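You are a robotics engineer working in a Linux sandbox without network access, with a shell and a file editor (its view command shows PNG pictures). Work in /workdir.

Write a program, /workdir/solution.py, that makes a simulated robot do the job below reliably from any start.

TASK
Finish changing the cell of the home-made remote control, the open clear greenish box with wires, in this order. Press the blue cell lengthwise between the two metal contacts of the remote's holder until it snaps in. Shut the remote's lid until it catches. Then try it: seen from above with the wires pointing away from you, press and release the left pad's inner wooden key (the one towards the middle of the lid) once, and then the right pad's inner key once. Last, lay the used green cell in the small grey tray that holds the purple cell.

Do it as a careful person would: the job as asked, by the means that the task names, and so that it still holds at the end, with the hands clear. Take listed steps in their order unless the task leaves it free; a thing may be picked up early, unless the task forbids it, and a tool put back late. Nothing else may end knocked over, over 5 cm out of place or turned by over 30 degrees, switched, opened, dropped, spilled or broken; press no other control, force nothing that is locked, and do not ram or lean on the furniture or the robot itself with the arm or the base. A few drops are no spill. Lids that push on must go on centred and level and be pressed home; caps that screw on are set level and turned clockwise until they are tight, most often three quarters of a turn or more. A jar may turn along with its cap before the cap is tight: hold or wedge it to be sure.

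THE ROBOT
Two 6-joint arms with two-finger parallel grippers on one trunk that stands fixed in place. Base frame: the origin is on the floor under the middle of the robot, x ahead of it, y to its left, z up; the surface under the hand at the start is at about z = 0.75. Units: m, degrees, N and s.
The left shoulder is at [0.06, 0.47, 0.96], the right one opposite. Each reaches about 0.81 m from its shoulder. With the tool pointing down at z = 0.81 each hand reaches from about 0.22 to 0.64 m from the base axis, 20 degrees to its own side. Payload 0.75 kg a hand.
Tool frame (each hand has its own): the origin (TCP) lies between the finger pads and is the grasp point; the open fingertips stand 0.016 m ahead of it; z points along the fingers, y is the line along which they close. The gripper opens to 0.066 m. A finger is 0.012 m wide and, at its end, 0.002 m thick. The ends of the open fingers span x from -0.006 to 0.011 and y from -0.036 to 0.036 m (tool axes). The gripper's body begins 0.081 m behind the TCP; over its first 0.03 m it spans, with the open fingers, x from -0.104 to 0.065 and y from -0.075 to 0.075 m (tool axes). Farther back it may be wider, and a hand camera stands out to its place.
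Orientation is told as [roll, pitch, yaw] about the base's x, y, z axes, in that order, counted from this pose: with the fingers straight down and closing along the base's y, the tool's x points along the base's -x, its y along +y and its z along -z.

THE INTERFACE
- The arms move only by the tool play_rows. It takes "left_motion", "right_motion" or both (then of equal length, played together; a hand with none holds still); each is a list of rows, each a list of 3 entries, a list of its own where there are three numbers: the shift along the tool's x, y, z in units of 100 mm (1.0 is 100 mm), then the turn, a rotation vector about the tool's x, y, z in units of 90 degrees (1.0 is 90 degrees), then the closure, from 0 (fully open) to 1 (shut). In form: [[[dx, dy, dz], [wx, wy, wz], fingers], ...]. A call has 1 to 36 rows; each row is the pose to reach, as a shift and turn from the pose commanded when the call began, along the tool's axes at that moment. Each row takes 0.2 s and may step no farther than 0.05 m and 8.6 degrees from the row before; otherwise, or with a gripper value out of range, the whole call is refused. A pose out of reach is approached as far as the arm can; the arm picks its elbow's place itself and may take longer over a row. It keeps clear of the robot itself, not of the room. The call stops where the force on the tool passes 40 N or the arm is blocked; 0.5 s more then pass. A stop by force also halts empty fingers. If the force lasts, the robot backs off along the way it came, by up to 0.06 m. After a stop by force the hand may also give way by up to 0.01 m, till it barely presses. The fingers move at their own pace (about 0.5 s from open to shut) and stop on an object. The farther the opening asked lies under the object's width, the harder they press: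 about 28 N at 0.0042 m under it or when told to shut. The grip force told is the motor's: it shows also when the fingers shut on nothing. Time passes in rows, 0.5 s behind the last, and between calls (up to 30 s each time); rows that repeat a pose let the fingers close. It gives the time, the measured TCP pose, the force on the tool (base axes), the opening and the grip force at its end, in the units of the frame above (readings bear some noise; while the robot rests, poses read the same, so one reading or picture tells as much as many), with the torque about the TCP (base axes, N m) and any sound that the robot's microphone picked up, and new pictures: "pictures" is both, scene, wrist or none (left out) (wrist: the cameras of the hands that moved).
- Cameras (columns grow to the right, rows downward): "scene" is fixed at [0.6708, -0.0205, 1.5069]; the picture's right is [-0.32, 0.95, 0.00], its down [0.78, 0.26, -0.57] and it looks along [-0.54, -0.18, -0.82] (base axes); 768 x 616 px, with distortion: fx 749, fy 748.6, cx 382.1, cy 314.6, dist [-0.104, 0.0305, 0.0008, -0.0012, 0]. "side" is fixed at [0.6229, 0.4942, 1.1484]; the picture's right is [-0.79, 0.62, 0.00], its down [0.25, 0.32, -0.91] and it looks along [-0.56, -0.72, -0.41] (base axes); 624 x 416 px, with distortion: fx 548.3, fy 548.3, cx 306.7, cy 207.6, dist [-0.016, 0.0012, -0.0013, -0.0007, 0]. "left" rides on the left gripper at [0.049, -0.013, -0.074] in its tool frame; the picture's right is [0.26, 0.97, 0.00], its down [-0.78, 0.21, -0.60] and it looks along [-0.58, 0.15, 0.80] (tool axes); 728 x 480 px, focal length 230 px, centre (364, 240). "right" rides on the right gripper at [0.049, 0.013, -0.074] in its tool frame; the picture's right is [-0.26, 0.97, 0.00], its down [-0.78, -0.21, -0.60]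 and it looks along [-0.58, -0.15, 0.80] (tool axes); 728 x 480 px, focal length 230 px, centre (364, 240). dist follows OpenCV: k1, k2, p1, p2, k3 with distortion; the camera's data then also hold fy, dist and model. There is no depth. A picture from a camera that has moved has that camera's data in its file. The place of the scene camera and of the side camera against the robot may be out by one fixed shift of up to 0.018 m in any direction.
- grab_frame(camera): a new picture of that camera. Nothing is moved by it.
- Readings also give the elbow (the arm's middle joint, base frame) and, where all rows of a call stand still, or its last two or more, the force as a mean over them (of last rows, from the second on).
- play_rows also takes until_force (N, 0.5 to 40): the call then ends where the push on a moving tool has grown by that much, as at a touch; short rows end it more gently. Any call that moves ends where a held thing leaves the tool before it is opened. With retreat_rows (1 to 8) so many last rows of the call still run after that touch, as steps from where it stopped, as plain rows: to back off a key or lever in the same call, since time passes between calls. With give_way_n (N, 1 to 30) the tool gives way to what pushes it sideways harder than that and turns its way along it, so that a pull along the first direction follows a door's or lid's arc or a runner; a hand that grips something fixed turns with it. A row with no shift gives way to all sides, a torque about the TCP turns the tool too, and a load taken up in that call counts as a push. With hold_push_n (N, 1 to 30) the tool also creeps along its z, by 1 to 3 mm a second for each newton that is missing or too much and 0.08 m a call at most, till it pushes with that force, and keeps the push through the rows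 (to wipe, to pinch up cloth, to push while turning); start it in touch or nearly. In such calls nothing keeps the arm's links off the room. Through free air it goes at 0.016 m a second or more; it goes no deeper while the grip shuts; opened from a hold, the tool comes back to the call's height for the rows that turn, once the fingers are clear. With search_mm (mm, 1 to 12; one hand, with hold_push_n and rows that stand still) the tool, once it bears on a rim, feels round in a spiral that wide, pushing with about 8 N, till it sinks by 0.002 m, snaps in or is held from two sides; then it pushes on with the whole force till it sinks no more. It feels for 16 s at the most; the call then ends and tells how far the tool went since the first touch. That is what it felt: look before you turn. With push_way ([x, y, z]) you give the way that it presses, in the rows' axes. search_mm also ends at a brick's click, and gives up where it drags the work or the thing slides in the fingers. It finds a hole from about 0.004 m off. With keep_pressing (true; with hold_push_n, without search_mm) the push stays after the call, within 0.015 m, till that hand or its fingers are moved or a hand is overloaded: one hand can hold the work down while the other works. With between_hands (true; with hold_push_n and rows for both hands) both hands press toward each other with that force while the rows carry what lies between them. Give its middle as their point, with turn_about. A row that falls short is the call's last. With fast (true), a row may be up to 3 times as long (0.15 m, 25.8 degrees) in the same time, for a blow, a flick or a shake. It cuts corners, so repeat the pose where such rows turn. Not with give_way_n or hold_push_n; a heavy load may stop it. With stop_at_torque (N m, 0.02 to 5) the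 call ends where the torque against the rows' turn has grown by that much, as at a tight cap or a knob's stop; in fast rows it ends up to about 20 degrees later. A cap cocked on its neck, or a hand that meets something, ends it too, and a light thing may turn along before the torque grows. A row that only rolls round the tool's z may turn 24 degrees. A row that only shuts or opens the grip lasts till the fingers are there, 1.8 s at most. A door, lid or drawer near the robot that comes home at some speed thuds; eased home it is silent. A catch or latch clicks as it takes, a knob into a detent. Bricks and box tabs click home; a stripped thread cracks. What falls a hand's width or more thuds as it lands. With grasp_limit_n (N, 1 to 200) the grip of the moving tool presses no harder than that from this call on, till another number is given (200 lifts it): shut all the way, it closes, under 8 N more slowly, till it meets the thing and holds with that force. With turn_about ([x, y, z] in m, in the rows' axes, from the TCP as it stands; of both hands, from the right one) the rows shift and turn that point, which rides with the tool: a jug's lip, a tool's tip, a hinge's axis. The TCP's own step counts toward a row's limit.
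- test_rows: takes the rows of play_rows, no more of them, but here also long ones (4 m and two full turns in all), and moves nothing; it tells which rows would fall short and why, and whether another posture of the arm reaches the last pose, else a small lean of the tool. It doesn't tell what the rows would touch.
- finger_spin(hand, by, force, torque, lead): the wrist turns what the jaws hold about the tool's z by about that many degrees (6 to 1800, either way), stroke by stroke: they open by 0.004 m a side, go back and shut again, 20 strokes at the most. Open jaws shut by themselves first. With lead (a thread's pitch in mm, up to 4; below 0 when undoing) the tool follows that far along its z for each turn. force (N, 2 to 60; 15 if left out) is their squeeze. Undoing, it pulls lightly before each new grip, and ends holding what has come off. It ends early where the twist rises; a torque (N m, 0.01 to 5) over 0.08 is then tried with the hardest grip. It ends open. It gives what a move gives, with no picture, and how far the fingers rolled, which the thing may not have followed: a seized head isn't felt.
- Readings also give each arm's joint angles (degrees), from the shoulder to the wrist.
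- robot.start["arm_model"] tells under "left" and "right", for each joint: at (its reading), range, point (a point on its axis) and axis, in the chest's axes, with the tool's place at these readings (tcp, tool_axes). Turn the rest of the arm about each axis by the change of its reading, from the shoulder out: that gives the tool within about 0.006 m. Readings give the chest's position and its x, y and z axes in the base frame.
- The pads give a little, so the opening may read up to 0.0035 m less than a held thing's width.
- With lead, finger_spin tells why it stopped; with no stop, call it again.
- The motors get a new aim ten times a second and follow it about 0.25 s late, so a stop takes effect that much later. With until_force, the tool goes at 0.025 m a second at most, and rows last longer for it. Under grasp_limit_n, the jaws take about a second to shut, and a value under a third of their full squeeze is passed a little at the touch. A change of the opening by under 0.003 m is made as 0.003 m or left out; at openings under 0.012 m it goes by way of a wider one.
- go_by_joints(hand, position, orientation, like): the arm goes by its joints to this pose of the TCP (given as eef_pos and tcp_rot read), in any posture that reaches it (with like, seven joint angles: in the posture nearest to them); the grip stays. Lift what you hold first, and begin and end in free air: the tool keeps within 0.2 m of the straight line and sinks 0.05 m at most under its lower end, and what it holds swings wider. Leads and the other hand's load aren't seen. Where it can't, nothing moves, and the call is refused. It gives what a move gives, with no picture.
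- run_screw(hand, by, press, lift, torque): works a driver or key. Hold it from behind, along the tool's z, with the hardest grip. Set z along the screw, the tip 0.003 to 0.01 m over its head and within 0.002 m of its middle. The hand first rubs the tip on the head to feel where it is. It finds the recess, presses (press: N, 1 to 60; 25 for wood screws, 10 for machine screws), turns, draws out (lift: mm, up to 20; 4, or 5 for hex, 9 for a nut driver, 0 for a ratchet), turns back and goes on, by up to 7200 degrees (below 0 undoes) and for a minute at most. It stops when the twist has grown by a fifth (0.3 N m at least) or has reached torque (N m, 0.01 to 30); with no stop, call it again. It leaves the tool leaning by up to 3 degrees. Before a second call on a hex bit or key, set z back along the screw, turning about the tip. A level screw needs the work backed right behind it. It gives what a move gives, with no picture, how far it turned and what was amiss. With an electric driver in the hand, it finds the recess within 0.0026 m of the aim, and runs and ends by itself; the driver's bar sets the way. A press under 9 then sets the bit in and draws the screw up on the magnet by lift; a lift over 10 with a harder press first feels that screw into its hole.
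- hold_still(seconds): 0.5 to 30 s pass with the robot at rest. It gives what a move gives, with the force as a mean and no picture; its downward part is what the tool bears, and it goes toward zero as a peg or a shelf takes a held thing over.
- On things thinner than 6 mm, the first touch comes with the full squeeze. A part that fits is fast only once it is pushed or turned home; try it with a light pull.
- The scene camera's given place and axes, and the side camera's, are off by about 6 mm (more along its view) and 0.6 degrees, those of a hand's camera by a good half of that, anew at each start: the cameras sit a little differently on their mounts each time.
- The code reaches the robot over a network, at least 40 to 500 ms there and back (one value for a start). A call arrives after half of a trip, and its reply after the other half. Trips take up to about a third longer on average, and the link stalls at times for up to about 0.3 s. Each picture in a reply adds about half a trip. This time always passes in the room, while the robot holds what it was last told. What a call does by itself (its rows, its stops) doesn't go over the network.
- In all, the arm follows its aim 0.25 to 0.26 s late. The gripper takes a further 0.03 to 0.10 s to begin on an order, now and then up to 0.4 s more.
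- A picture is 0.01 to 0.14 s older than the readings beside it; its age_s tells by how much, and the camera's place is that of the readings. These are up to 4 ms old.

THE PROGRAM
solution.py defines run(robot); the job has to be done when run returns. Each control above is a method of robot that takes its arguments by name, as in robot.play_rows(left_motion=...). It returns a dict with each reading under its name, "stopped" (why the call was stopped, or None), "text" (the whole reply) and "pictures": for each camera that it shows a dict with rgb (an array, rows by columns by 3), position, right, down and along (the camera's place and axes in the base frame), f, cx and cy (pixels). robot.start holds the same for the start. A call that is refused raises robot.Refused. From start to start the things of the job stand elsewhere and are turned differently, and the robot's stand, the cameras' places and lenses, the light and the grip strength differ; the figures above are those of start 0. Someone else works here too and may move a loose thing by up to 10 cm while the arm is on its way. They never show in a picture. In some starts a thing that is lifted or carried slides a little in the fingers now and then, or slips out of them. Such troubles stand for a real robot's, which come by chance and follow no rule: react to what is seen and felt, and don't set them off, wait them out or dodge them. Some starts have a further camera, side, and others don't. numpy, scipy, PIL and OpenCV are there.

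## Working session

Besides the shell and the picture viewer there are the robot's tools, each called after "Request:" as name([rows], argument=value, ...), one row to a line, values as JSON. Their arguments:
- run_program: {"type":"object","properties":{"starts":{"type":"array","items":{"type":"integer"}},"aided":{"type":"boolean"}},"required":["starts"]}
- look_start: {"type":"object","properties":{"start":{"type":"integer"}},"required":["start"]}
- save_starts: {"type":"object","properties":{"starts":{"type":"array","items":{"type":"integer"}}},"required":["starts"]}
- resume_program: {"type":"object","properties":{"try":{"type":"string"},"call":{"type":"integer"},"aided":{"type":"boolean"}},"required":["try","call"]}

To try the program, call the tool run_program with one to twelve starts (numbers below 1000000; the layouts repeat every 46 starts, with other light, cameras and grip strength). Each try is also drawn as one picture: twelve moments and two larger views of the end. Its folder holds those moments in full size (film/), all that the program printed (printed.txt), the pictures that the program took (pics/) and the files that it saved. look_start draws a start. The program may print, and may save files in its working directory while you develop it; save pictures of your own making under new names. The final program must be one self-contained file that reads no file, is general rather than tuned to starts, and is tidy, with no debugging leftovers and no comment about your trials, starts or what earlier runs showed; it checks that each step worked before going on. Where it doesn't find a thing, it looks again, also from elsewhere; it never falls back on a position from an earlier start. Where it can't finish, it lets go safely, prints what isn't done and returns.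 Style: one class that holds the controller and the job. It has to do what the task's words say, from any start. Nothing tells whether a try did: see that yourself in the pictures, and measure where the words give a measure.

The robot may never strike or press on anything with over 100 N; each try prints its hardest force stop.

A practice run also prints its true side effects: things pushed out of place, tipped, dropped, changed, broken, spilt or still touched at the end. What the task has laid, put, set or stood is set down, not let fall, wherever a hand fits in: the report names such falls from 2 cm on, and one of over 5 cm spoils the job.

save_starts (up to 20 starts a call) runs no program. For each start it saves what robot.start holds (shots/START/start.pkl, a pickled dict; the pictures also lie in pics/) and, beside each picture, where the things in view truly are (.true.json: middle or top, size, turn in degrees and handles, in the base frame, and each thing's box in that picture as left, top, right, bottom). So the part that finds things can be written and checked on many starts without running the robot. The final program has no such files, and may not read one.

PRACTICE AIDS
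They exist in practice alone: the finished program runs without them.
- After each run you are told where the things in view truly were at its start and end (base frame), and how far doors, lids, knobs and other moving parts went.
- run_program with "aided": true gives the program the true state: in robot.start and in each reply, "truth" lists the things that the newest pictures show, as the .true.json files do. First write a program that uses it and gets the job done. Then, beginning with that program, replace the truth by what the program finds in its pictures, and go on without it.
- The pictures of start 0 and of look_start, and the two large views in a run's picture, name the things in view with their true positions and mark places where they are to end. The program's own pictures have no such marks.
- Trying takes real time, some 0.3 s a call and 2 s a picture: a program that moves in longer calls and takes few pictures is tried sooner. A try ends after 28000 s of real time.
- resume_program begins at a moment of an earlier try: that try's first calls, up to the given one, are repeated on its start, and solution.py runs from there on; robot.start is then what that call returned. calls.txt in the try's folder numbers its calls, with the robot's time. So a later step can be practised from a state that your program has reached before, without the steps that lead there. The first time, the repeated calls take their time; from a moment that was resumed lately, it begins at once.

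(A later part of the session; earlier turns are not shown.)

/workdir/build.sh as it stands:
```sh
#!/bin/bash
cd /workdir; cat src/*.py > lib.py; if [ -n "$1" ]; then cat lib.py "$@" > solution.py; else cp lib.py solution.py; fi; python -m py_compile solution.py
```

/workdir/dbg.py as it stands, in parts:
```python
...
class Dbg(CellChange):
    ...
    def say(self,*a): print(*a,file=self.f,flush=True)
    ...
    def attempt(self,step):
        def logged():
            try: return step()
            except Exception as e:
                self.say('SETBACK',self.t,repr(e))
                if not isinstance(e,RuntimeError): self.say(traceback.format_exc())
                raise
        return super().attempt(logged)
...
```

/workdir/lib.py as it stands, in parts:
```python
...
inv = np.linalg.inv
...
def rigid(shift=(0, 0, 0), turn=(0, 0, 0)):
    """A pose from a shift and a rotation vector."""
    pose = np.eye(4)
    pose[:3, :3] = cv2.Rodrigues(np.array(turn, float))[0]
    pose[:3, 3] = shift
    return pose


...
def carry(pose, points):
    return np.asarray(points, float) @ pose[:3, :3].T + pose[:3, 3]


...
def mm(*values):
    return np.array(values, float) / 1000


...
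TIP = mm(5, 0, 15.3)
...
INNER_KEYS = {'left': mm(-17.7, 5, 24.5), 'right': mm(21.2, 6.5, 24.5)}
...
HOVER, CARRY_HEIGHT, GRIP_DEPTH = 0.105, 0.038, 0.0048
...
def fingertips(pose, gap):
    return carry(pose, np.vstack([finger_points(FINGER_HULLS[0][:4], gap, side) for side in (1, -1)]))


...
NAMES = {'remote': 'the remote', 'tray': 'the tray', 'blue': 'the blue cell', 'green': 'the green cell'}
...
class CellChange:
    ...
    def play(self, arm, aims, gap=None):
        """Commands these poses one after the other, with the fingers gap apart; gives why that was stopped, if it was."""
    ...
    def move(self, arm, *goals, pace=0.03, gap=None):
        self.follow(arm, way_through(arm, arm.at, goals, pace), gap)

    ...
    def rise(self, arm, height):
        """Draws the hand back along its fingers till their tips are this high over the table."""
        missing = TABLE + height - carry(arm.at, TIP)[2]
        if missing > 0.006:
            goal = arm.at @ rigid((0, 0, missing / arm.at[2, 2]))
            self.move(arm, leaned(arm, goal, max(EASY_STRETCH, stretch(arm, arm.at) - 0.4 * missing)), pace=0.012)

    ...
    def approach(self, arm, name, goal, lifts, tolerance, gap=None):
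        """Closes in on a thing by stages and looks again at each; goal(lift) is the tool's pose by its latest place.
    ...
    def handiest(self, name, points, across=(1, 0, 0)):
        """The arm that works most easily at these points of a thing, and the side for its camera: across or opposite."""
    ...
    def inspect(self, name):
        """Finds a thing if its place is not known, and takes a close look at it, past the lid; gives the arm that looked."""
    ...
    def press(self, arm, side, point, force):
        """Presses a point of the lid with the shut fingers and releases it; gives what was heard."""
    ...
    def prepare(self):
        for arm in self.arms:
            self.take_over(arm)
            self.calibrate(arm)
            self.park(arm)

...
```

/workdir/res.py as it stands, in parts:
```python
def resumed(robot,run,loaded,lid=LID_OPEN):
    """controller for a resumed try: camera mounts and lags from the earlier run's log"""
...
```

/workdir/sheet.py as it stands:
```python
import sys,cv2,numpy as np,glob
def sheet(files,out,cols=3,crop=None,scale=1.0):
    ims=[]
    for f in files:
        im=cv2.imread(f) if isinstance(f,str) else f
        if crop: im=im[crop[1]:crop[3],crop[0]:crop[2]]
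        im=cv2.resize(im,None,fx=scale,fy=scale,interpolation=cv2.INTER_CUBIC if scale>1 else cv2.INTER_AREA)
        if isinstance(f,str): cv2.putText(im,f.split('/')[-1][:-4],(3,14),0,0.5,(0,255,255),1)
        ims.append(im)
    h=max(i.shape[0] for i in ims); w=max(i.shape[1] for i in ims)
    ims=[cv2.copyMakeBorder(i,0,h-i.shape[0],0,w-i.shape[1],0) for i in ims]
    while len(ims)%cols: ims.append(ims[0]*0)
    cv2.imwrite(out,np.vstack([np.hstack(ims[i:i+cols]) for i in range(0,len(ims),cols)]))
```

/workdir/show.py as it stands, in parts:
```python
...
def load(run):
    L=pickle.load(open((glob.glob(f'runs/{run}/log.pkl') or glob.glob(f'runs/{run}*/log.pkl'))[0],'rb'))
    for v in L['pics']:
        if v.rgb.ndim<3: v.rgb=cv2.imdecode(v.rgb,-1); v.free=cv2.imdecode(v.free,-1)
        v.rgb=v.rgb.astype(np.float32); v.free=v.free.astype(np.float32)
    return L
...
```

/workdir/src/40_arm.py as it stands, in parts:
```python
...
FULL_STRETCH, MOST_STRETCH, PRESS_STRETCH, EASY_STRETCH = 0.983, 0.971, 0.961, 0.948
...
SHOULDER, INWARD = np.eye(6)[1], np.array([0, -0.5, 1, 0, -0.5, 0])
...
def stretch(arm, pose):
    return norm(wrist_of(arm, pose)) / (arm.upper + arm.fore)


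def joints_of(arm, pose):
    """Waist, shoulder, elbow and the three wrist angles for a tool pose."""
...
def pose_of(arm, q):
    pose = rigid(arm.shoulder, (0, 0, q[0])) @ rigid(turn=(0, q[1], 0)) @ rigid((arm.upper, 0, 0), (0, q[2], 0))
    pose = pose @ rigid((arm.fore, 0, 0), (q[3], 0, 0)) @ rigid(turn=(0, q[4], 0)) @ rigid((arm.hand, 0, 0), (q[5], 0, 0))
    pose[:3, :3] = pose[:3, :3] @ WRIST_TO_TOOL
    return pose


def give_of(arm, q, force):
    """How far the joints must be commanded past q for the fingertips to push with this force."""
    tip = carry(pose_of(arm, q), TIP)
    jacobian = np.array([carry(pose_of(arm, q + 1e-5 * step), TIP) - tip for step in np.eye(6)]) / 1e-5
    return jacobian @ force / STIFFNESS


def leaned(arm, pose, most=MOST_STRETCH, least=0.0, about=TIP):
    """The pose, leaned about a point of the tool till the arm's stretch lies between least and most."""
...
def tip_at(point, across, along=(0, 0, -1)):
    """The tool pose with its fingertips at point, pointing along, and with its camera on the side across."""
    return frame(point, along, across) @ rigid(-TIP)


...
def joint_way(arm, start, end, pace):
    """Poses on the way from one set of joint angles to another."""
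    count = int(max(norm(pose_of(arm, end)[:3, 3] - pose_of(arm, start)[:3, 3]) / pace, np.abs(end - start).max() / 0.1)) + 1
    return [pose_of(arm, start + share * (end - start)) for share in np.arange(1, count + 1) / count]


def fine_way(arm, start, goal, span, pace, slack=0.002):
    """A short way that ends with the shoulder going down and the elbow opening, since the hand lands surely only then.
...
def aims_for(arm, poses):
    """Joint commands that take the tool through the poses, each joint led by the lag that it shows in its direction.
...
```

```bash
cd /workdir; python - <<'EOF'
import pickle,glob,numpy as np
from show import *
for d in sorted(glob.glob('runs/02[2345]_*/log.pkl')):
    L=pickle.load(open(d,'rb')); o=[]
    for i,c in enumerate(L['calls']):
        h=c['r'].get('heard')
        if h and 'click' in h and c['tag']=='press': o.append('%d'%h.count('click'))
    print(d[5:-8],''.join(o),end=' | ')
L=pickle.load(open('runs/025_start33/log.pkl','rb'))
for c in L['calls']:
    if 'click' in (c['r'].get('heard') or ''): print('\n',c['r']['text'][:700])
EOF
```

```text
022_start11 142 | 022_start12 142 | 022_start13 142 | 022_start17 144 | 022_start25 124 | 022_start4 122 | 022_start5 142 | 022_start7 122 | 023_start1 122 | 023_start14 144 | 023_start15 122 | 023_start18 124 | 023_start19 124 | 023_start6 122 | 023_start8 122 | 024_start20 144 | 024_start21 142 | 024_start24 142 | 024_start25 124 | 024_start26 142 | 024_start27 124 | 024_start29 124 | 025_start22 144 | 025_start23 144 | 025_start28 122 | 025_start29 122 | 025_start32 122 | 025_start33 144 | 025_start34 122 | 025_start35 142 | 025_start37 142 | 025_start9 122 | 
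 t: 156.0
left_eef_pos: [0.5178, 0.0289, 0.8171]
left_tcp_rot: [-16.4, 4.4, 44.3]
left_force: [23.0, -21.7, -6.7]
left_torque: [-0.13, -0.22, 0.01]
left_opening: 0.0
left_grip_force: 23.9
left_joint angles: [42.3, 58.2, 0.0, 43.2, 5.9, 62.6, 85.2]
left_elbow: [0.2718, 0.2769, 1.0681]
right_eef_pos: [0.2984, -0.4228, 1.0083]
right_tcp_rot: [0.1, -2.0, -0.3]
right_force: [-0.4, 1.2, 0.9]
right_torque: [0.03, -0.02, 0.04]
right_opening: 0.0657
right_grip_force: 0.0
right_joint angles: [11.4, -22.4, 0.0, 122.4, -0.3, 78.0, 11.7]
right_elbow: [0.002, -0.4819, 1.26]
left joints allow a turn about the tool's z of: [260.0, -90.0]
chest position: [-0.0002, -0.0, 0.96]
chest axes: [[1.0, 0.0, 0.0], [0.

 t: 166.8
left_eef_pos: [0.52, 0.0566, 0.8123]
left_tcp_rot: [-11.4, 2.6, 45.1]
left_force: [26.9, -24.3, -4.1]
left_torque: [0.34, 0.32, 0.02]
left_opening: 0.0
left_grip_force: 23.7
left_joint angles: [40.9, 58.0, 0.0, 43.7, 3.7, 67.1, 85.0]
left_elbow: [0.276, 0.2829, 1.0691]
right_eef_pos: [0.2984, -0.4229, 1.0084]
right_tcp_rot: [0.1, -2.0, -0.3]
right_force: [-0.2, 0.0, 0.5]
right_torque: [0.01, 0.01, -0.01]
right_opening: 0.0657
right_grip_force: 0.0
right_joint angles: [11.4, -22.4, 0.0, 122.4, -0.3, 78.1, 11.7]
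right_elbow: [0.002, -0.4819, 1.26]
left joints allow a turn about the tool's z of: [260.0, -90.0]
chest position: [-0.0002, -0.0, 0.96]
chest axes: [[1.0, 0.0, 0.0], [0.0, 1.

 t: 175.9
left_eef_pos: [0.4931, 0.0299, 0.8166]
left_tcp_rot: [-11.1, 3.5, 45.7]
left_force: [23.0, -22.1, -6.4]
left_torque: [-0.25, -0.17, 0.05]
left_opening: 0.0
left_grip_force: 23.6
left_joint angles: [44.3, 57.5, 0.0, 43.8, 3.8, 67.6, 89.2]
left_elbow: [0.264, 0.2709, 1.0711]
right_eef_pos: [0.2984, -0.4229, 1.0084]
right_tcp_rot: [0.1, -2.1, -0.3]
right_force: [0.1, -0.5, -0.3]
right_torque: [0.01, -0.02, -0.02]
right_opening: 0.0657
right_grip_force: 0.0
right_joint angles: [11.4, -22.4, 0.0, 122.4, -0.3, 78.1, 11.7]
right_elbow: [0.002, -0.4819, 1.26]
left joints allow a turn about the tool's z of: [260.0, -80.0]
chest position: [-0.0002, -0.0, 0.96]
chest axes: [[1.0, 0.0, 0.0], [0
```

```bash
cd /workdir; cat res.py; cat x1.py; sed -n 95,122p runs/007_start8/log.txt | cut -c1-150; grep -n "press left\|swing_lid\|try_key" runs/025_start33/log.txt; awk '$2>150 && $2<168' runs/025_start33/calls.txt
```

```text
def resumed(robot,run,loaded,lid=LID_OPEN):
    """controller for a resumed try: camera mounts and lags from the earlier run's log"""
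    global J
    now=robot.start; s=int(run.split('start')[-1]); L=pickle.load(open(f'/workdir/runs/{run}/log.pkl','rb'))
    fake=SimpleNamespace(start=pickle.load(open(f'/workdir/shots/{s}/start.pkl','rb')))
    J=Dbg(fake); J.robot=robot; J.read(now); J.loaded=loaded; J.lid=lid
    v=[v for v in L['pics'] if v.t<=now['t']+.01][-1]; J.places={**v.known,**v.found}; J.truth=dict(v.truth)
    for a,b in zip(J.arms,L['arms']):
        a.mount,a.lag=b.mount,b.lag; a.closure=1-a.opening/OPEN_GAP; a.parked=abs(a.at[1,3])>.4
        if v.cam==a.name and v.held: a.held=SimpleNamespace(**v.held); a.closure=1
        J.take_over(a)
    J.hand=next((a for a in J.arms if a.name==v.cam),None)
    return J
def run(robot):
    t=round(robot.start['t'])
    try: scenario(robot,t)
    finally: J.say('END',J.t); J.save()
_sc=Dbg.shift_cell
def shift_cell(self,arm,grip,slide,height,turn):
    c=_sc(self,arm,grip,slide,height,turn); T=self.true_of('remote'); tr=carry(inv(T),self.truth['blue']['centre'])*1e3 if T is not None and 'blue' in self.truth else np.zeros(3)
    self.say('   HELD%+.1f'%(slide*1e3),'%.1f,%.1f,%.1f'%tuple((c[:3,3]-(0,SEAT[1],0))*1e3),'%.0fd'%(c[2,0]*57.3),'tip%.0f'%(1e3*fingertips(inv(self.places['remote'])@arm.at,arm.opening)[:,2].min()),'T%.1f,%.0f'%(tr[0],tr[2])); return c
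Dbg.shift_cell=shift_cell
_lo=leads_over
def leads_over(*a):
    r=_lo(*a)
    if len(r): J.say('   LEADS',len(r),r.min(0)[:2]*1e3,r.max(0)[:2]*1e3)
    return r
_cf=Dbg.comes_free
def comes_free(self,arm):
    p=self.places['remote']; r=_cf(self,arm); self.say('   FREE',r,'%.1f'%(1e3*(carry(inv(p)@self.places['remote'],SEAT)[2]-SEAT[2]))); return r
Dbg.comes_free=comes_free
   move shut right 123.7 err [-1.8  1.4  1.9] [ 0.3 -0.1  0.5] str 0.854 lag [ 0.3 -0.1  0.4  0.2 -0.   0. ]
TRUTH shut rc [0.382, -0.072, 0.76] -19.0 0 cell [ -1.1 -21.5   9. ] -20.0 33 lid -0.0
   move shut right 125.9 err [ 0.5  1.  -0.7] [-0.2 -0.1 -0.2] str 0.848 lag [-0.1  0.5 -0.3 -0.1  0.4  0. ]
TRUTH shut rc [0.382, -0.072, 0.76] -19.0 0 cell [ -1.1 -21.5   9. ] -20.0 33 lid -0.0
   move left right 129.3 err [-0.4  1.3 -0.1] [ 0.2 -0.   0.1] str 0.851 lag [ 0.2  0.3 -0.1 -0.2  0.   0.3]
   move left right 130.6 err [ 0.1 -0.2 -0.7] [-0.   0.2  0. ] str 0.850 lag [ 0.   0.4 -0.1  0.2  0.2  0.1]
 key 29 [-16.9   5.3  28.2] [-3.4, -4.3, 4.3] None {'left pad inner': 0.0002}
  !! 132.6 None {'heard': 'click, click'}
 key 27 [-16.7   5.9  26.5] [1.5, 2.5, 5.5] click, click {'left pad inner': 0.0015}
 key 25 [-16.6   6.2  26.4] [-0.2, -0.8, 8.8] None {'left pad inner': 0.0015}
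 key 23 [-16.4   7.2  26.3] [-4.4, -4.5, 10.4] None {'left pad inner': 0.0015}
 key 21 [-16.1   7.8  26.3] [-1.0, -2.4, 10.3] None {'left pad inner': 0.0015}
 key 19 [-15.9   8.5  26.3] [0.0, 0.4, 13.2] None {'left pad inner': 0.0015}
   move left right 142.8 err [-0.1 -1.3 -1.8] [-0.3  0.2 -0.1] str 0.853 lag [-0.2  2.9  0.7  0.1 -0.  -0.1]
TRUTH left rc [0.384, -0.069, 0.76] -19.0 0 cell [  0.2 -22.1   9. ] -21.0 33 lid -0.0
   move right right 146.1 err [-0.2 -1.  -0. ] [-0.   0.1  0.2] str 0.873 lag [ 0.   0.2  0.2  0.1  0.1 -0. ]
   move right right 147.4 err [ 0.7 -0.9  0.6] [-0.1 -0.2  0.1] str 0.873 lag [-0.2  0.1  0.8 -0.2  0.  -0.2]
 key 29 [21.5  6.  29.6] [-4.8, -6.9, 5.1] None {'near small motor ': 316266.0}
 key 27 [20.7  5.5 26.6] [-8.7, -9.4, 4.1] None {'right pad inner': 0.0002, 'near small motor ': 316266.0}
  !! 151.4 None {'heard': 'click, click'}
 key 25 [20.8  5.5 25.1] [-14.5, -18.4, 5.8] click, click {'right pad inner': 0.0015, 'near small motor ': 316266.0, 'far small motor ': 7045.1}
 key 23 [21.   6.1 25.2] [-5.9, -7.7, 7.3] None {'right pad inner': 0.0015, 'near small motor ': 316266.0, 'far small motor ': 7215.9}
 key 21 [21.5  7.1 25. ] [-2.0, -2.8, 9.7] None {'right pad inner': 0.0015, 'near small motor ': 316266.0, 'far small motor ': 7217.6}
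 key 19 [21.7  7.8 24.9] [-1.6, -1.6, 11.4] None {'right pad inner': 0.0015, 'near small motor ': 316266.0, 'far small motor ': 43113.8}
  !! 159.7 None {'heard': 'click, click'}
   move right right 159.7 err [ 0.3  0.3 -0.6] [ 0.2  0.1 -0.1] str 0.875 lag [-0.2  2.9  0.6 -0.1 -0.2 -0.2]
TRUTH right rc [0.384, -0.067, 0.76] -19.0 0 cell [ -0.1 -21.2   9. ] -21.0 33 lid -0.0
   move shut right 161.8 err [2.5 1.4 1. ] [ 0.1  0.1 -0.3] str 0.853 lag [-0.3  3.3 -1.   0.2  0.4 -0.2]
96:swing_lid left t=134/116
103:press left 10 t=147/132
110:try_key left t=157/141
111: press left 8 t=157/141
118:try_key right t=167/149
119: press left 8 t=167/149
128 150.9 s play_rows
129 150.9 s grab_frame
130 152.2 s play_rows
131 152.3 s grab_frame
132 156.0 s play_rows
133 156.9 s play_rows
134 157.0 s grab_frame
135 158.1 s play_rows
136 159.9 s play_rows
137 159.9 s grab_frame
138 161.6 s play_rows
139 161.6 s grab_frame
140 163.1 s play_rows
141 163.1 s grab_frame
142 166.8 s play_rows
```

```bash
cd /workdir; cat > x9.py <<'EOF'
def scenario(robot,t):
    J=resumed(robot,'025_start33',True,0.0); J.missing=set(NAMES)-set(J.places); arm=J.hand
    side=J.handiest('remote',list(INNER_KEYS.values()))[1]
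    mode=[None]
    def push(arm,contact,force):
        down = fine_way(arm, arm.at, contact, stretch(arm, arm.at), 0.004)
        bottom = joints_of(arm, down[-1])
        back = joint_way(arm, bottom, joints_of(arm, arm.at) - 0.02 * SHOULDER, 0.008)
        aims, turn = aims_for(arm, down + back)[0], len(aims_for(arm, down)[0])
        give = give_of(arm, bottom, -force * J.places['remote'][:3, 2])
        aims[turn:turn] = [aims[turn - 1] + share * give for share in (0.25, 0.5, 0.75, 1, 1, 1, 0.5)]
        if mode[0]=='split': parts=[aims[:turn+6],aims[turn+6:]+aims[-1:]]
        elif mode[0]=='rows': parts=[[a] for a in aims]
        elif mode[0]=='slow':
            fine=[a+(b-a)*k/5 for a,b in zip(aims,aims[1:]) for k in range(5)]; n=5*(turn+5)
            parts=[fine[:n],fine[n:]+aims[-1:]]
        else: parts=[aims+aims[-1:]]
        o=[]
        for part in parts:
            e=len(J.heard); J.play(arm,[pose_of(arm,q) for q in part])
            o.append('%d@%.1f'%(J.heard[e:].count('click'),1e3*carry(inv(J.places['remote'])@arm.at,TIP)[2]))
        J.say('RES',mode[0],' '.join(o)); return 'click'
    J.push=push
    for m in ('split','slow','rows','whole','split','slow','rows','whole'):
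        for pad in ('left','right'):
            mode[0]=m; J.press(arm,side,INNER_KEYS[pad],8)
EOF
./build.sh dbg.py res.py x9.py
```

```text
(no output)
```

Request:
resume_program(try="025_start33", call=134, aided=true)

```text
start 33: the program ran to its end; ended at 385 s after 200 calls; force stops 0; side effects: none; picture: runs/026_start33/film.png
truly, at the start (base frame, m): remote control middle [0.502, 0.052, 0.76], turned -139.0 degrees; remote control lid middle [0.462, 0.099, 0.792], turned to 120.2 degrees (shut 0.0, open 125.0); left pad inner key middle [0.471, 0.116, 0.795], slid to -0.0 (shut 0.0, open 0.002); right pad inner key middle [0.44, 0.09, 0.797], slid to -0.0 (shut 0.0, open 0.002); lithium cell middle [0.312, 0.03, 0.757], turned 28.0 degrees; cell tray top [0.39, 0.1, 0.753], turned -90.0 degrees; right pad forward key middle [0.425, 0.087, 0.809], slid to -0.0 (shut 0.0, open 0.002); left pad forward key middle [0.476, 0.13, 0.808], slid to -0.0 (shut 0.0, open 0.002); right pad outer key middle [0.421, 0.074, 0.796], slid to -0.0 (shut 0.0, open 0.002); left pad outer key middle [0.491, 0.135, 0.797], slid to -0.0 (shut 0.0, open 0.002); right pad reverse key middle [0.435, 0.077, 0.785], slid to -0.0 (shut 0.0, open 0.002); left pad reverse key middle [0.485, 0.12, 0.785], slid to -0.0 (shut 0.0, open 0.002); lithium cell middle [0.414, 0.1, 0.761], turned -89.0 degrees; cell tray middle [0.39, 0.1, 0.757], turned -90.0 degrees; craft stick offcut middle [0.425, 0.302, 0.751], turned 10.0 degrees; craft stick middle [0.49, 0.185, 0.751], turned -87.0 degrees
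truly, at the end (base frame, m): remote control middle [0.507, 0.035, 0.76], turned -136.0 degrees; remote control lid middle [0.507, 0.037, 0.77], turned to -0.0 degrees (shut 0.0, open 125.0); left pad inner key middle [0.524, 0.044, 0.775], slid to -0.0 (shut 0.0, open 0.002); right pad inner key middle [0.496, 0.015, 0.775], slid to -0.0 (shut 0.0, open 0.002); lithium cell middle [0.312, 0.03, 0.757], turned 28.0 degrees; cell tray top [0.39, 0.1, 0.753], turned -90.0 degrees; right pad reverse key middle [0.478, 0.017, 0.775], slid to -0.0 (shut 0.0, open 0.002); right pad forward key middle [0.496, -0.004, 0.775], slid to -0.0 (shut 0.0, open 0.002); right pad outer key middle [0.478, -0.002, 0.775], slid to -0.0 (shut 0.0, open 0.002); left pad forward key middle [0.543, 0.043, 0.775], slid to -0.0 (shut 0.0, open 0.002); lithium cell middle [0.492, 0.051, 0.759], turned -138.0 degrees; left pad reverse key middle [0.525, 0.063, 0.775], slid to -0.0 (shut 0.0, open 0.002); left pad outer key middle [0.545, 0.062, 0.775], slid to -0.0 (shut 0.0, open 0.002); near small motor flag middle [0.473, -0.026, 0.758], turned to 1174423.4 degrees (shut 0.0, open 360.0); near small motor middle [0.476, -0.03, 0.758], turned 33.0 degrees; near gear motor middle [0.462, -0.044, 0.755], turned 53.0 degrees
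truly, parts that move: remote control lid turns from 0 (shut) to 125 (open) degrees: 120.2 at the start, -0 to 122.3 on the way, -0 at the end; left pad inner key slides from 0 (shut) to 2 (open) mm: -0 at the start, -0 to 1.5 on the way, -0 at the end; right pad inner key slides from 0 (shut) to 2 (open) mm: -0 at the start, -0 to 1.5 on the way, -0 at the end; right pad forward key slides from 0 (shut) to 2 (open) mm: -0 at the start, -0 to -0 on the way, -0 at the end; left pad forward key slides from 0 (shut) to 2 (open) mm: -0 at the start, -0 to -0 on the way, -0 at the end; right pad outer key slides from 0 (shut) to 2 (open) mm: -0 at the start, -0 to -0 on the way, -0 at the end; left pad outer key slides from 0 (shut) to 2 (open) mm: -0 at the start, -0 to -0 on the way, -0 at the end; right pad reverse key slides from 0 (shut) to 2 (open) mm: -0 at the start, -0 to -0 on the way, -0 at the end
```

```bash
cd /workdir; grep RES runs/026_start33/log.txt
```

```text
RES split 2@24.4 0@45.7
RES split 2@24.4 0@47.6
RES slow 4@24.9 0@44.6
RES slow 2@25.1 0@44.0
RES rows 0@30.0 0@28.2 0@25.6 0@25.6 2@24.5 0@24.3 0@24.3 0@24.3 0@24.3 0@24.4 0@25.1 0@34.1 0@41.1 0@45.1
RES rows 0@31.8 0@28.4 0@26.6 2@24.8 0@24.7 0@24.7 0@24.7 0@24.7 0@24.6 0@24.5 2@26.5 0@33.8 0@39.1 0@45.6
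RES whole 2@50.7
RES whole 4@47.0
RES split 2@24.4 0@48.3
RES split 4@25.0 0@49.7
RES slow 2@24.4 0@44.5
RES slow 2@25.1 0@46.2
RES rows 0@33.0 0@28.9 0@25.7 2@24.6 0@24.6 0@24.5 0@24.4 0@24.3 0@24.3 0@24.5 0@25.7 0@30.0 0@35.0 0@41.7 0@45.6
RES rows 0@32.3 0@31.1 2@25.8 2@25.3 0@24.6 0@24.8 0@24.5 0@24.5 0@24.5 0@24.6 0@28.6 0@30.1 0@35.5 0@42.4 0@48.1
RES whole 2@48.8
RES whole 2@47.1
```

```bash
cd /workdir; cat > x9.py <<'EOF'
RUNS={157:'025_start33',196:'025_start28',126:'025_start32'}
def scenario(robot,t):
    run=RUNS[min(RUNS,key=lambda k:abs(k-t))]
    J=resumed(robot,run,True,0.0); J.missing=set(NAMES)-set(J.places); arm=J.hand
    side=J.handiest('remote',list(INNER_KEYS.values()))[1]
    mode=[None]; R={}
    def push(arm,contact,force):
        n,force=mode[0]
        down = fine_way(arm, arm.at, contact, stretch(arm, arm.at), 0.004)
        bottom = joints_of(arm, down[-1])
        up=pose_of(arm,bottom-0.04*SHOULDER)
        aims=aims_for(arm,down)[0]; off=aims_for(arm,down+[up])[0][-1]
        give = give_of(arm, bottom, -force * J.places['remote'][:3, 2])
        first=joints_of(arm,arm.aim); last=aims[-1]+give
        parts=[[first+(last-first)*(k+1)/n for k in range(n)]+[last],[off,off]]
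        o=[]
        for part in parts:
            e=len(J.heard); J.play(arm,[pose_of(arm,q) for q in part])
            o.append(J.heard[e:].count('click'))
            if len(o)==1: tip=1e3*(carry(inv(J.places['remote'])@arm.at,TIP)-carry(inv(J.places['remote'])@contact,TIP))
        R.setdefault(mode[0],[]).append('%d%d(%.0f,%.0f)'%(*o,*tip[:2])); return 'click'
    J.push=push
    for k in range(4):
      for m in ((1,8),(2,8),(3,8),(1,13),(2,13)):
        for pad in ('left','right'):
            mode[0]=m; J.press(arm,side,INNER_KEYS[pad],8)
    for m in R: J.say('RES',m,*R[m])
EOF
./build.sh dbg.py res.py x9.py; for s in 28 32; do grep -n "try_key left" runs/025_start$s/log.txt; done; awk '$2>194 && $2<198' runs/025_start28/calls.txt; awk '$2>124 && $2<128' runs/025_start32/calls.txt
```

```text
137:try_key left t=195/178
77:try_key left t=127/121
168 195.0 s play_rows
169 195.0 s grab_frame
170 196.4 s play_rows
171 197.7 s play_rows
172 197.8 s grab_frame
100 125.3 s play_rows
101 126.6 s play_rows
102 126.7 s grab_frame
```

Request:
resume_program(try="025_start33", call=134)

```text
start 33: the program ran to its end; ended at 477 s after 370 calls; force stops 2, the hardest at 40 N; side effects: none; picture: runs/027_start33/film.png
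truly, at the start (base frame, m): remote control middle [0.502, 0.052, 0.76], turned -139.0 degrees; remote control lid middle [0.462, 0.099, 0.792], turned to 120.2 degrees (shut 0.0, open 125.0); left pad inner key middle [0.471, 0.116, 0.795], slid to -0.0 (shut 0.0, open 0.002); right pad inner key middle [0.44, 0.09, 0.797], slid to -0.0 (shut 0.0, open 0.002); lithium cell middle [0.312, 0.03, 0.757], turned 28.0 degrees; cell tray top [0.39, 0.1, 0.753], turned -90.0 degrees; right pad forward key middle [0.425, 0.087, 0.809], slid to -0.0 (shut 0.0, open 0.002); left pad forward key middle [0.476, 0.13, 0.808], slid to -0.0 (shut 0.0, open 0.002); right pad outer key middle [0.421, 0.074, 0.796], slid to -0.0 (shut 0.0, open 0.002); left pad outer key middle [0.491, 0.135, 0.797], slid to -0.0 (shut 0.0, open 0.002); right pad reverse key middle [0.435, 0.077, 0.785], slid to -0.0 (shut 0.0, open 0.002); left pad reverse key middle [0.485, 0.12, 0.785], slid to -0.0 (shut 0.0, open 0.002); lithium cell middle [0.414, 0.1, 0.761], turned -89.0 degrees; cell tray middle [0.39, 0.1, 0.757], turned -90.0 degrees; craft stick offcut middle [0.425, 0.302, 0.751], turned 10.0 degrees; craft stick middle [0.49, 0.185, 0.751], turned -87.0 degrees
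truly, at the end (base frame, m): remote control middle [0.544, -0.007, 0.76], turned -137.0 degrees; remote control lid middle [0.543, -0.005, 0.77], turned to -0.0 degrees (shut 0.0, open 125.0); left pad inner key middle [0.561, 0.002, 0.775], slid to -0.0 (shut 0.0, open 0.002); right pad inner key middle [0.533, -0.027, 0.775], slid to -0.0 (shut 0.0, open 0.002); lithium cell middle [0.312, 0.03, 0.757], turned 28.0 degrees; cell tray top [0.39, 0.1, 0.753], turned -90.0 degrees; right pad reverse key middle [0.514, -0.025, 0.775], slid to -0.0 (shut 0.0, open 0.002); right pad forward key middle [0.533, -0.046, 0.775], slid to -0.0 (shut 0.0, open 0.002); right pad outer key middle [0.514, -0.043, 0.775], slid to -0.0 (shut 0.0, open 0.002); left pad reverse key middle [0.562, 0.021, 0.775], slid to -0.0 (shut 0.0, open 0.002); left pad forward key middle [0.58, 0.001, 0.775], slid to -0.0 (shut 0.0, open 0.002); lithium cell middle [0.529, 0.009, 0.759], turned -138.0 degrees; left pad outer key middle [0.582, 0.02, 0.775], slid to -0.0 (shut 0.0, open 0.002); near small motor middle [0.476, -0.029, 0.758], turned 34.0 degrees; near small motor flag middle [0.473, -0.024, 0.758], turned to 761566.7 degrees (shut 0.0, open 360.0); far small motor middle [0.535, -0.085, 0.757], turned -52.0 degrees
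truly, parts that move: remote control lid turns from 0 (shut) to 125 (open) degrees: 120.2 at the start, -0 to 120.2 on the way, -0 at the end; left pad inner key slides from 0 (shut) to 2 (open) mm: -0 at the start, -0 to 1.5 on the way, -0 at the end; right pad inner key slides from 0 (shut) to 2 (open) mm: -0 at the start, -0 to 1.5 on the way, -0 at the end; right pad forward key slides from 0 (shut) to 2 (open) mm: -0 at the start, -0 to -0 on the way, -0 at the end; left pad forward key slides from 0 (shut) to 2 (open) mm: -0 at the start, -0 to -0 on the way, -0 at the end; right pad outer key slides from 0 (shut) to 2 (open) mm: -0 at the start, -0 to -0 on the way, -0 at the end; left pad outer key slides from 0 (shut) to 2 (open) mm: -0 at the start, -0 to -0 on the way, -0 at the end; right pad reverse key slides from 0 (shut) to 2 (open) mm: -0 at the start, -0 to -0 on the way, -0 at the end
```

```bash
cd /workdir; grep -E "RES|force" runs/027_start33/log.txt | cut -c1-150
```

```text
  !! 396.6 stopped in row 3 (left hand): the force on the tool passed its limit at 40 N (the readings are from after the stop); the commanded pose is 
  !! 459.3 stopped in row 2 (left hand): the force on the tool passed its limit at 40 N (the readings are from after the stop); the commanded pose is 
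RES (1, 8) 20(0,1) 20(2,-0) 20(-1,-2) 20(-0,1) 20(-2,1) 20(1,1) 20(-1,-1) 20(2,2)
RES (2, 8) 20(-0,-1) 20(1,3) 20(-2,-2) 20(0,1) 20(-2,-1) 20(-2,-1) 20(1,1) 20(1,-0)
RES (3, 8) 20(-2,-1) 40(-2,-0) 40(-1,0) 20(-2,1) 20(-1,-0) 20(1,-1) 20(-0,1) 40(2,-1)
RES (1, 13) 20(0,-0) 20(0,-0) 20(-2,-2) 40(-1,-1) 20(0,2) 20(1,-1) 20(-1,-0) 20(2,-2)
RES (2, 13) 20(-2,-2) 40(0,-2) 20(-1,-1) 20(1,-0) 20(0,-2) 40(1,-1) 20(1,-0) 20(2,0)
```

```bash
cd /workdir; cat > x10.py <<'EOF'
MODES=[(11,(1,1)),(11,(2,1)),(11,(3,1)),(6,(1,1)),(6,(2,1)),(20,(1,1))]
def main(J):
    J.prepare()
    for step in (J.load_cell,J.shut_lid):
        if J.attempt(step): return
    R={}
    arm,side=J.handiest('remote',list(INNER_KEYS.values()))
    def press(point,mode):
        h,shares=mode
        def goal(lift):
            place = J.places['remote']
            pose = leaned(arm, place @ tip_at(point + (0, 0, lift), side), PRESS_STRETCH)
            corners = fingertips(pose, 0)
            weights = np.exp(-(corners - corners[0]) @ place[:3, 2] / 0.001)
            return rigid(carry(pose, TIP) - weights @ corners / weights.sum()) @ pose
        e0=len(J.heard)
        J.approach(arm,'remote',goal,(0.034,h/1e3) if h>10 else (0.034,0.016,h/1e3),mm(2.5,2.5,3),0)
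        contact=goal(0); hh=1e3*(carry(arm.at,TIP)-carry(contact,TIP))[2]
        down = fine_way(arm, arm.at, contact, stretch(arm, arm.at), 0.004)
        bottom = joints_of(arm, down[-1])
        aims=aims_for(arm,down)[0]; off=aims_for(arm,down+[pose_of(arm,bottom-0.04*SHOULDER)])[0][-1]
        give = give_of(arm, bottom, -8 * J.places['remote'][:3, 2])
        e=len(J.heard); st=J.play(arm,[pose_of(arm,q) for q in [aims[-1]+s*give for s in shares]+[aims[-1]+give,off,off]])
        if st: J.move(arm,goal(0.03))
        R.setdefault(mode,[]).append('%d%s%s'%(J.heard[e:].count('click'),'F'*bool(st),'E'*('click' in J.heard[e0:e])))
        J.say('ONE',mode,R[mode][-1],'h %.1f str %.3f'%(hh,stretch(arm,contact)))
    for k in range(3):
      for m in MODES:
        for pad in ('left','right'):
            try: press(INNER_KEYS[pad],m)
            except RuntimeError as e: J.say('ERR',e); J.rise(arm,HOVER); J.inspect('remote')
    J.say('RES',' | '.join(' '.join(R[m]) for m in MODES))
EOF
./build.sh dbg.py x10.py
```

```text
(no output)
```

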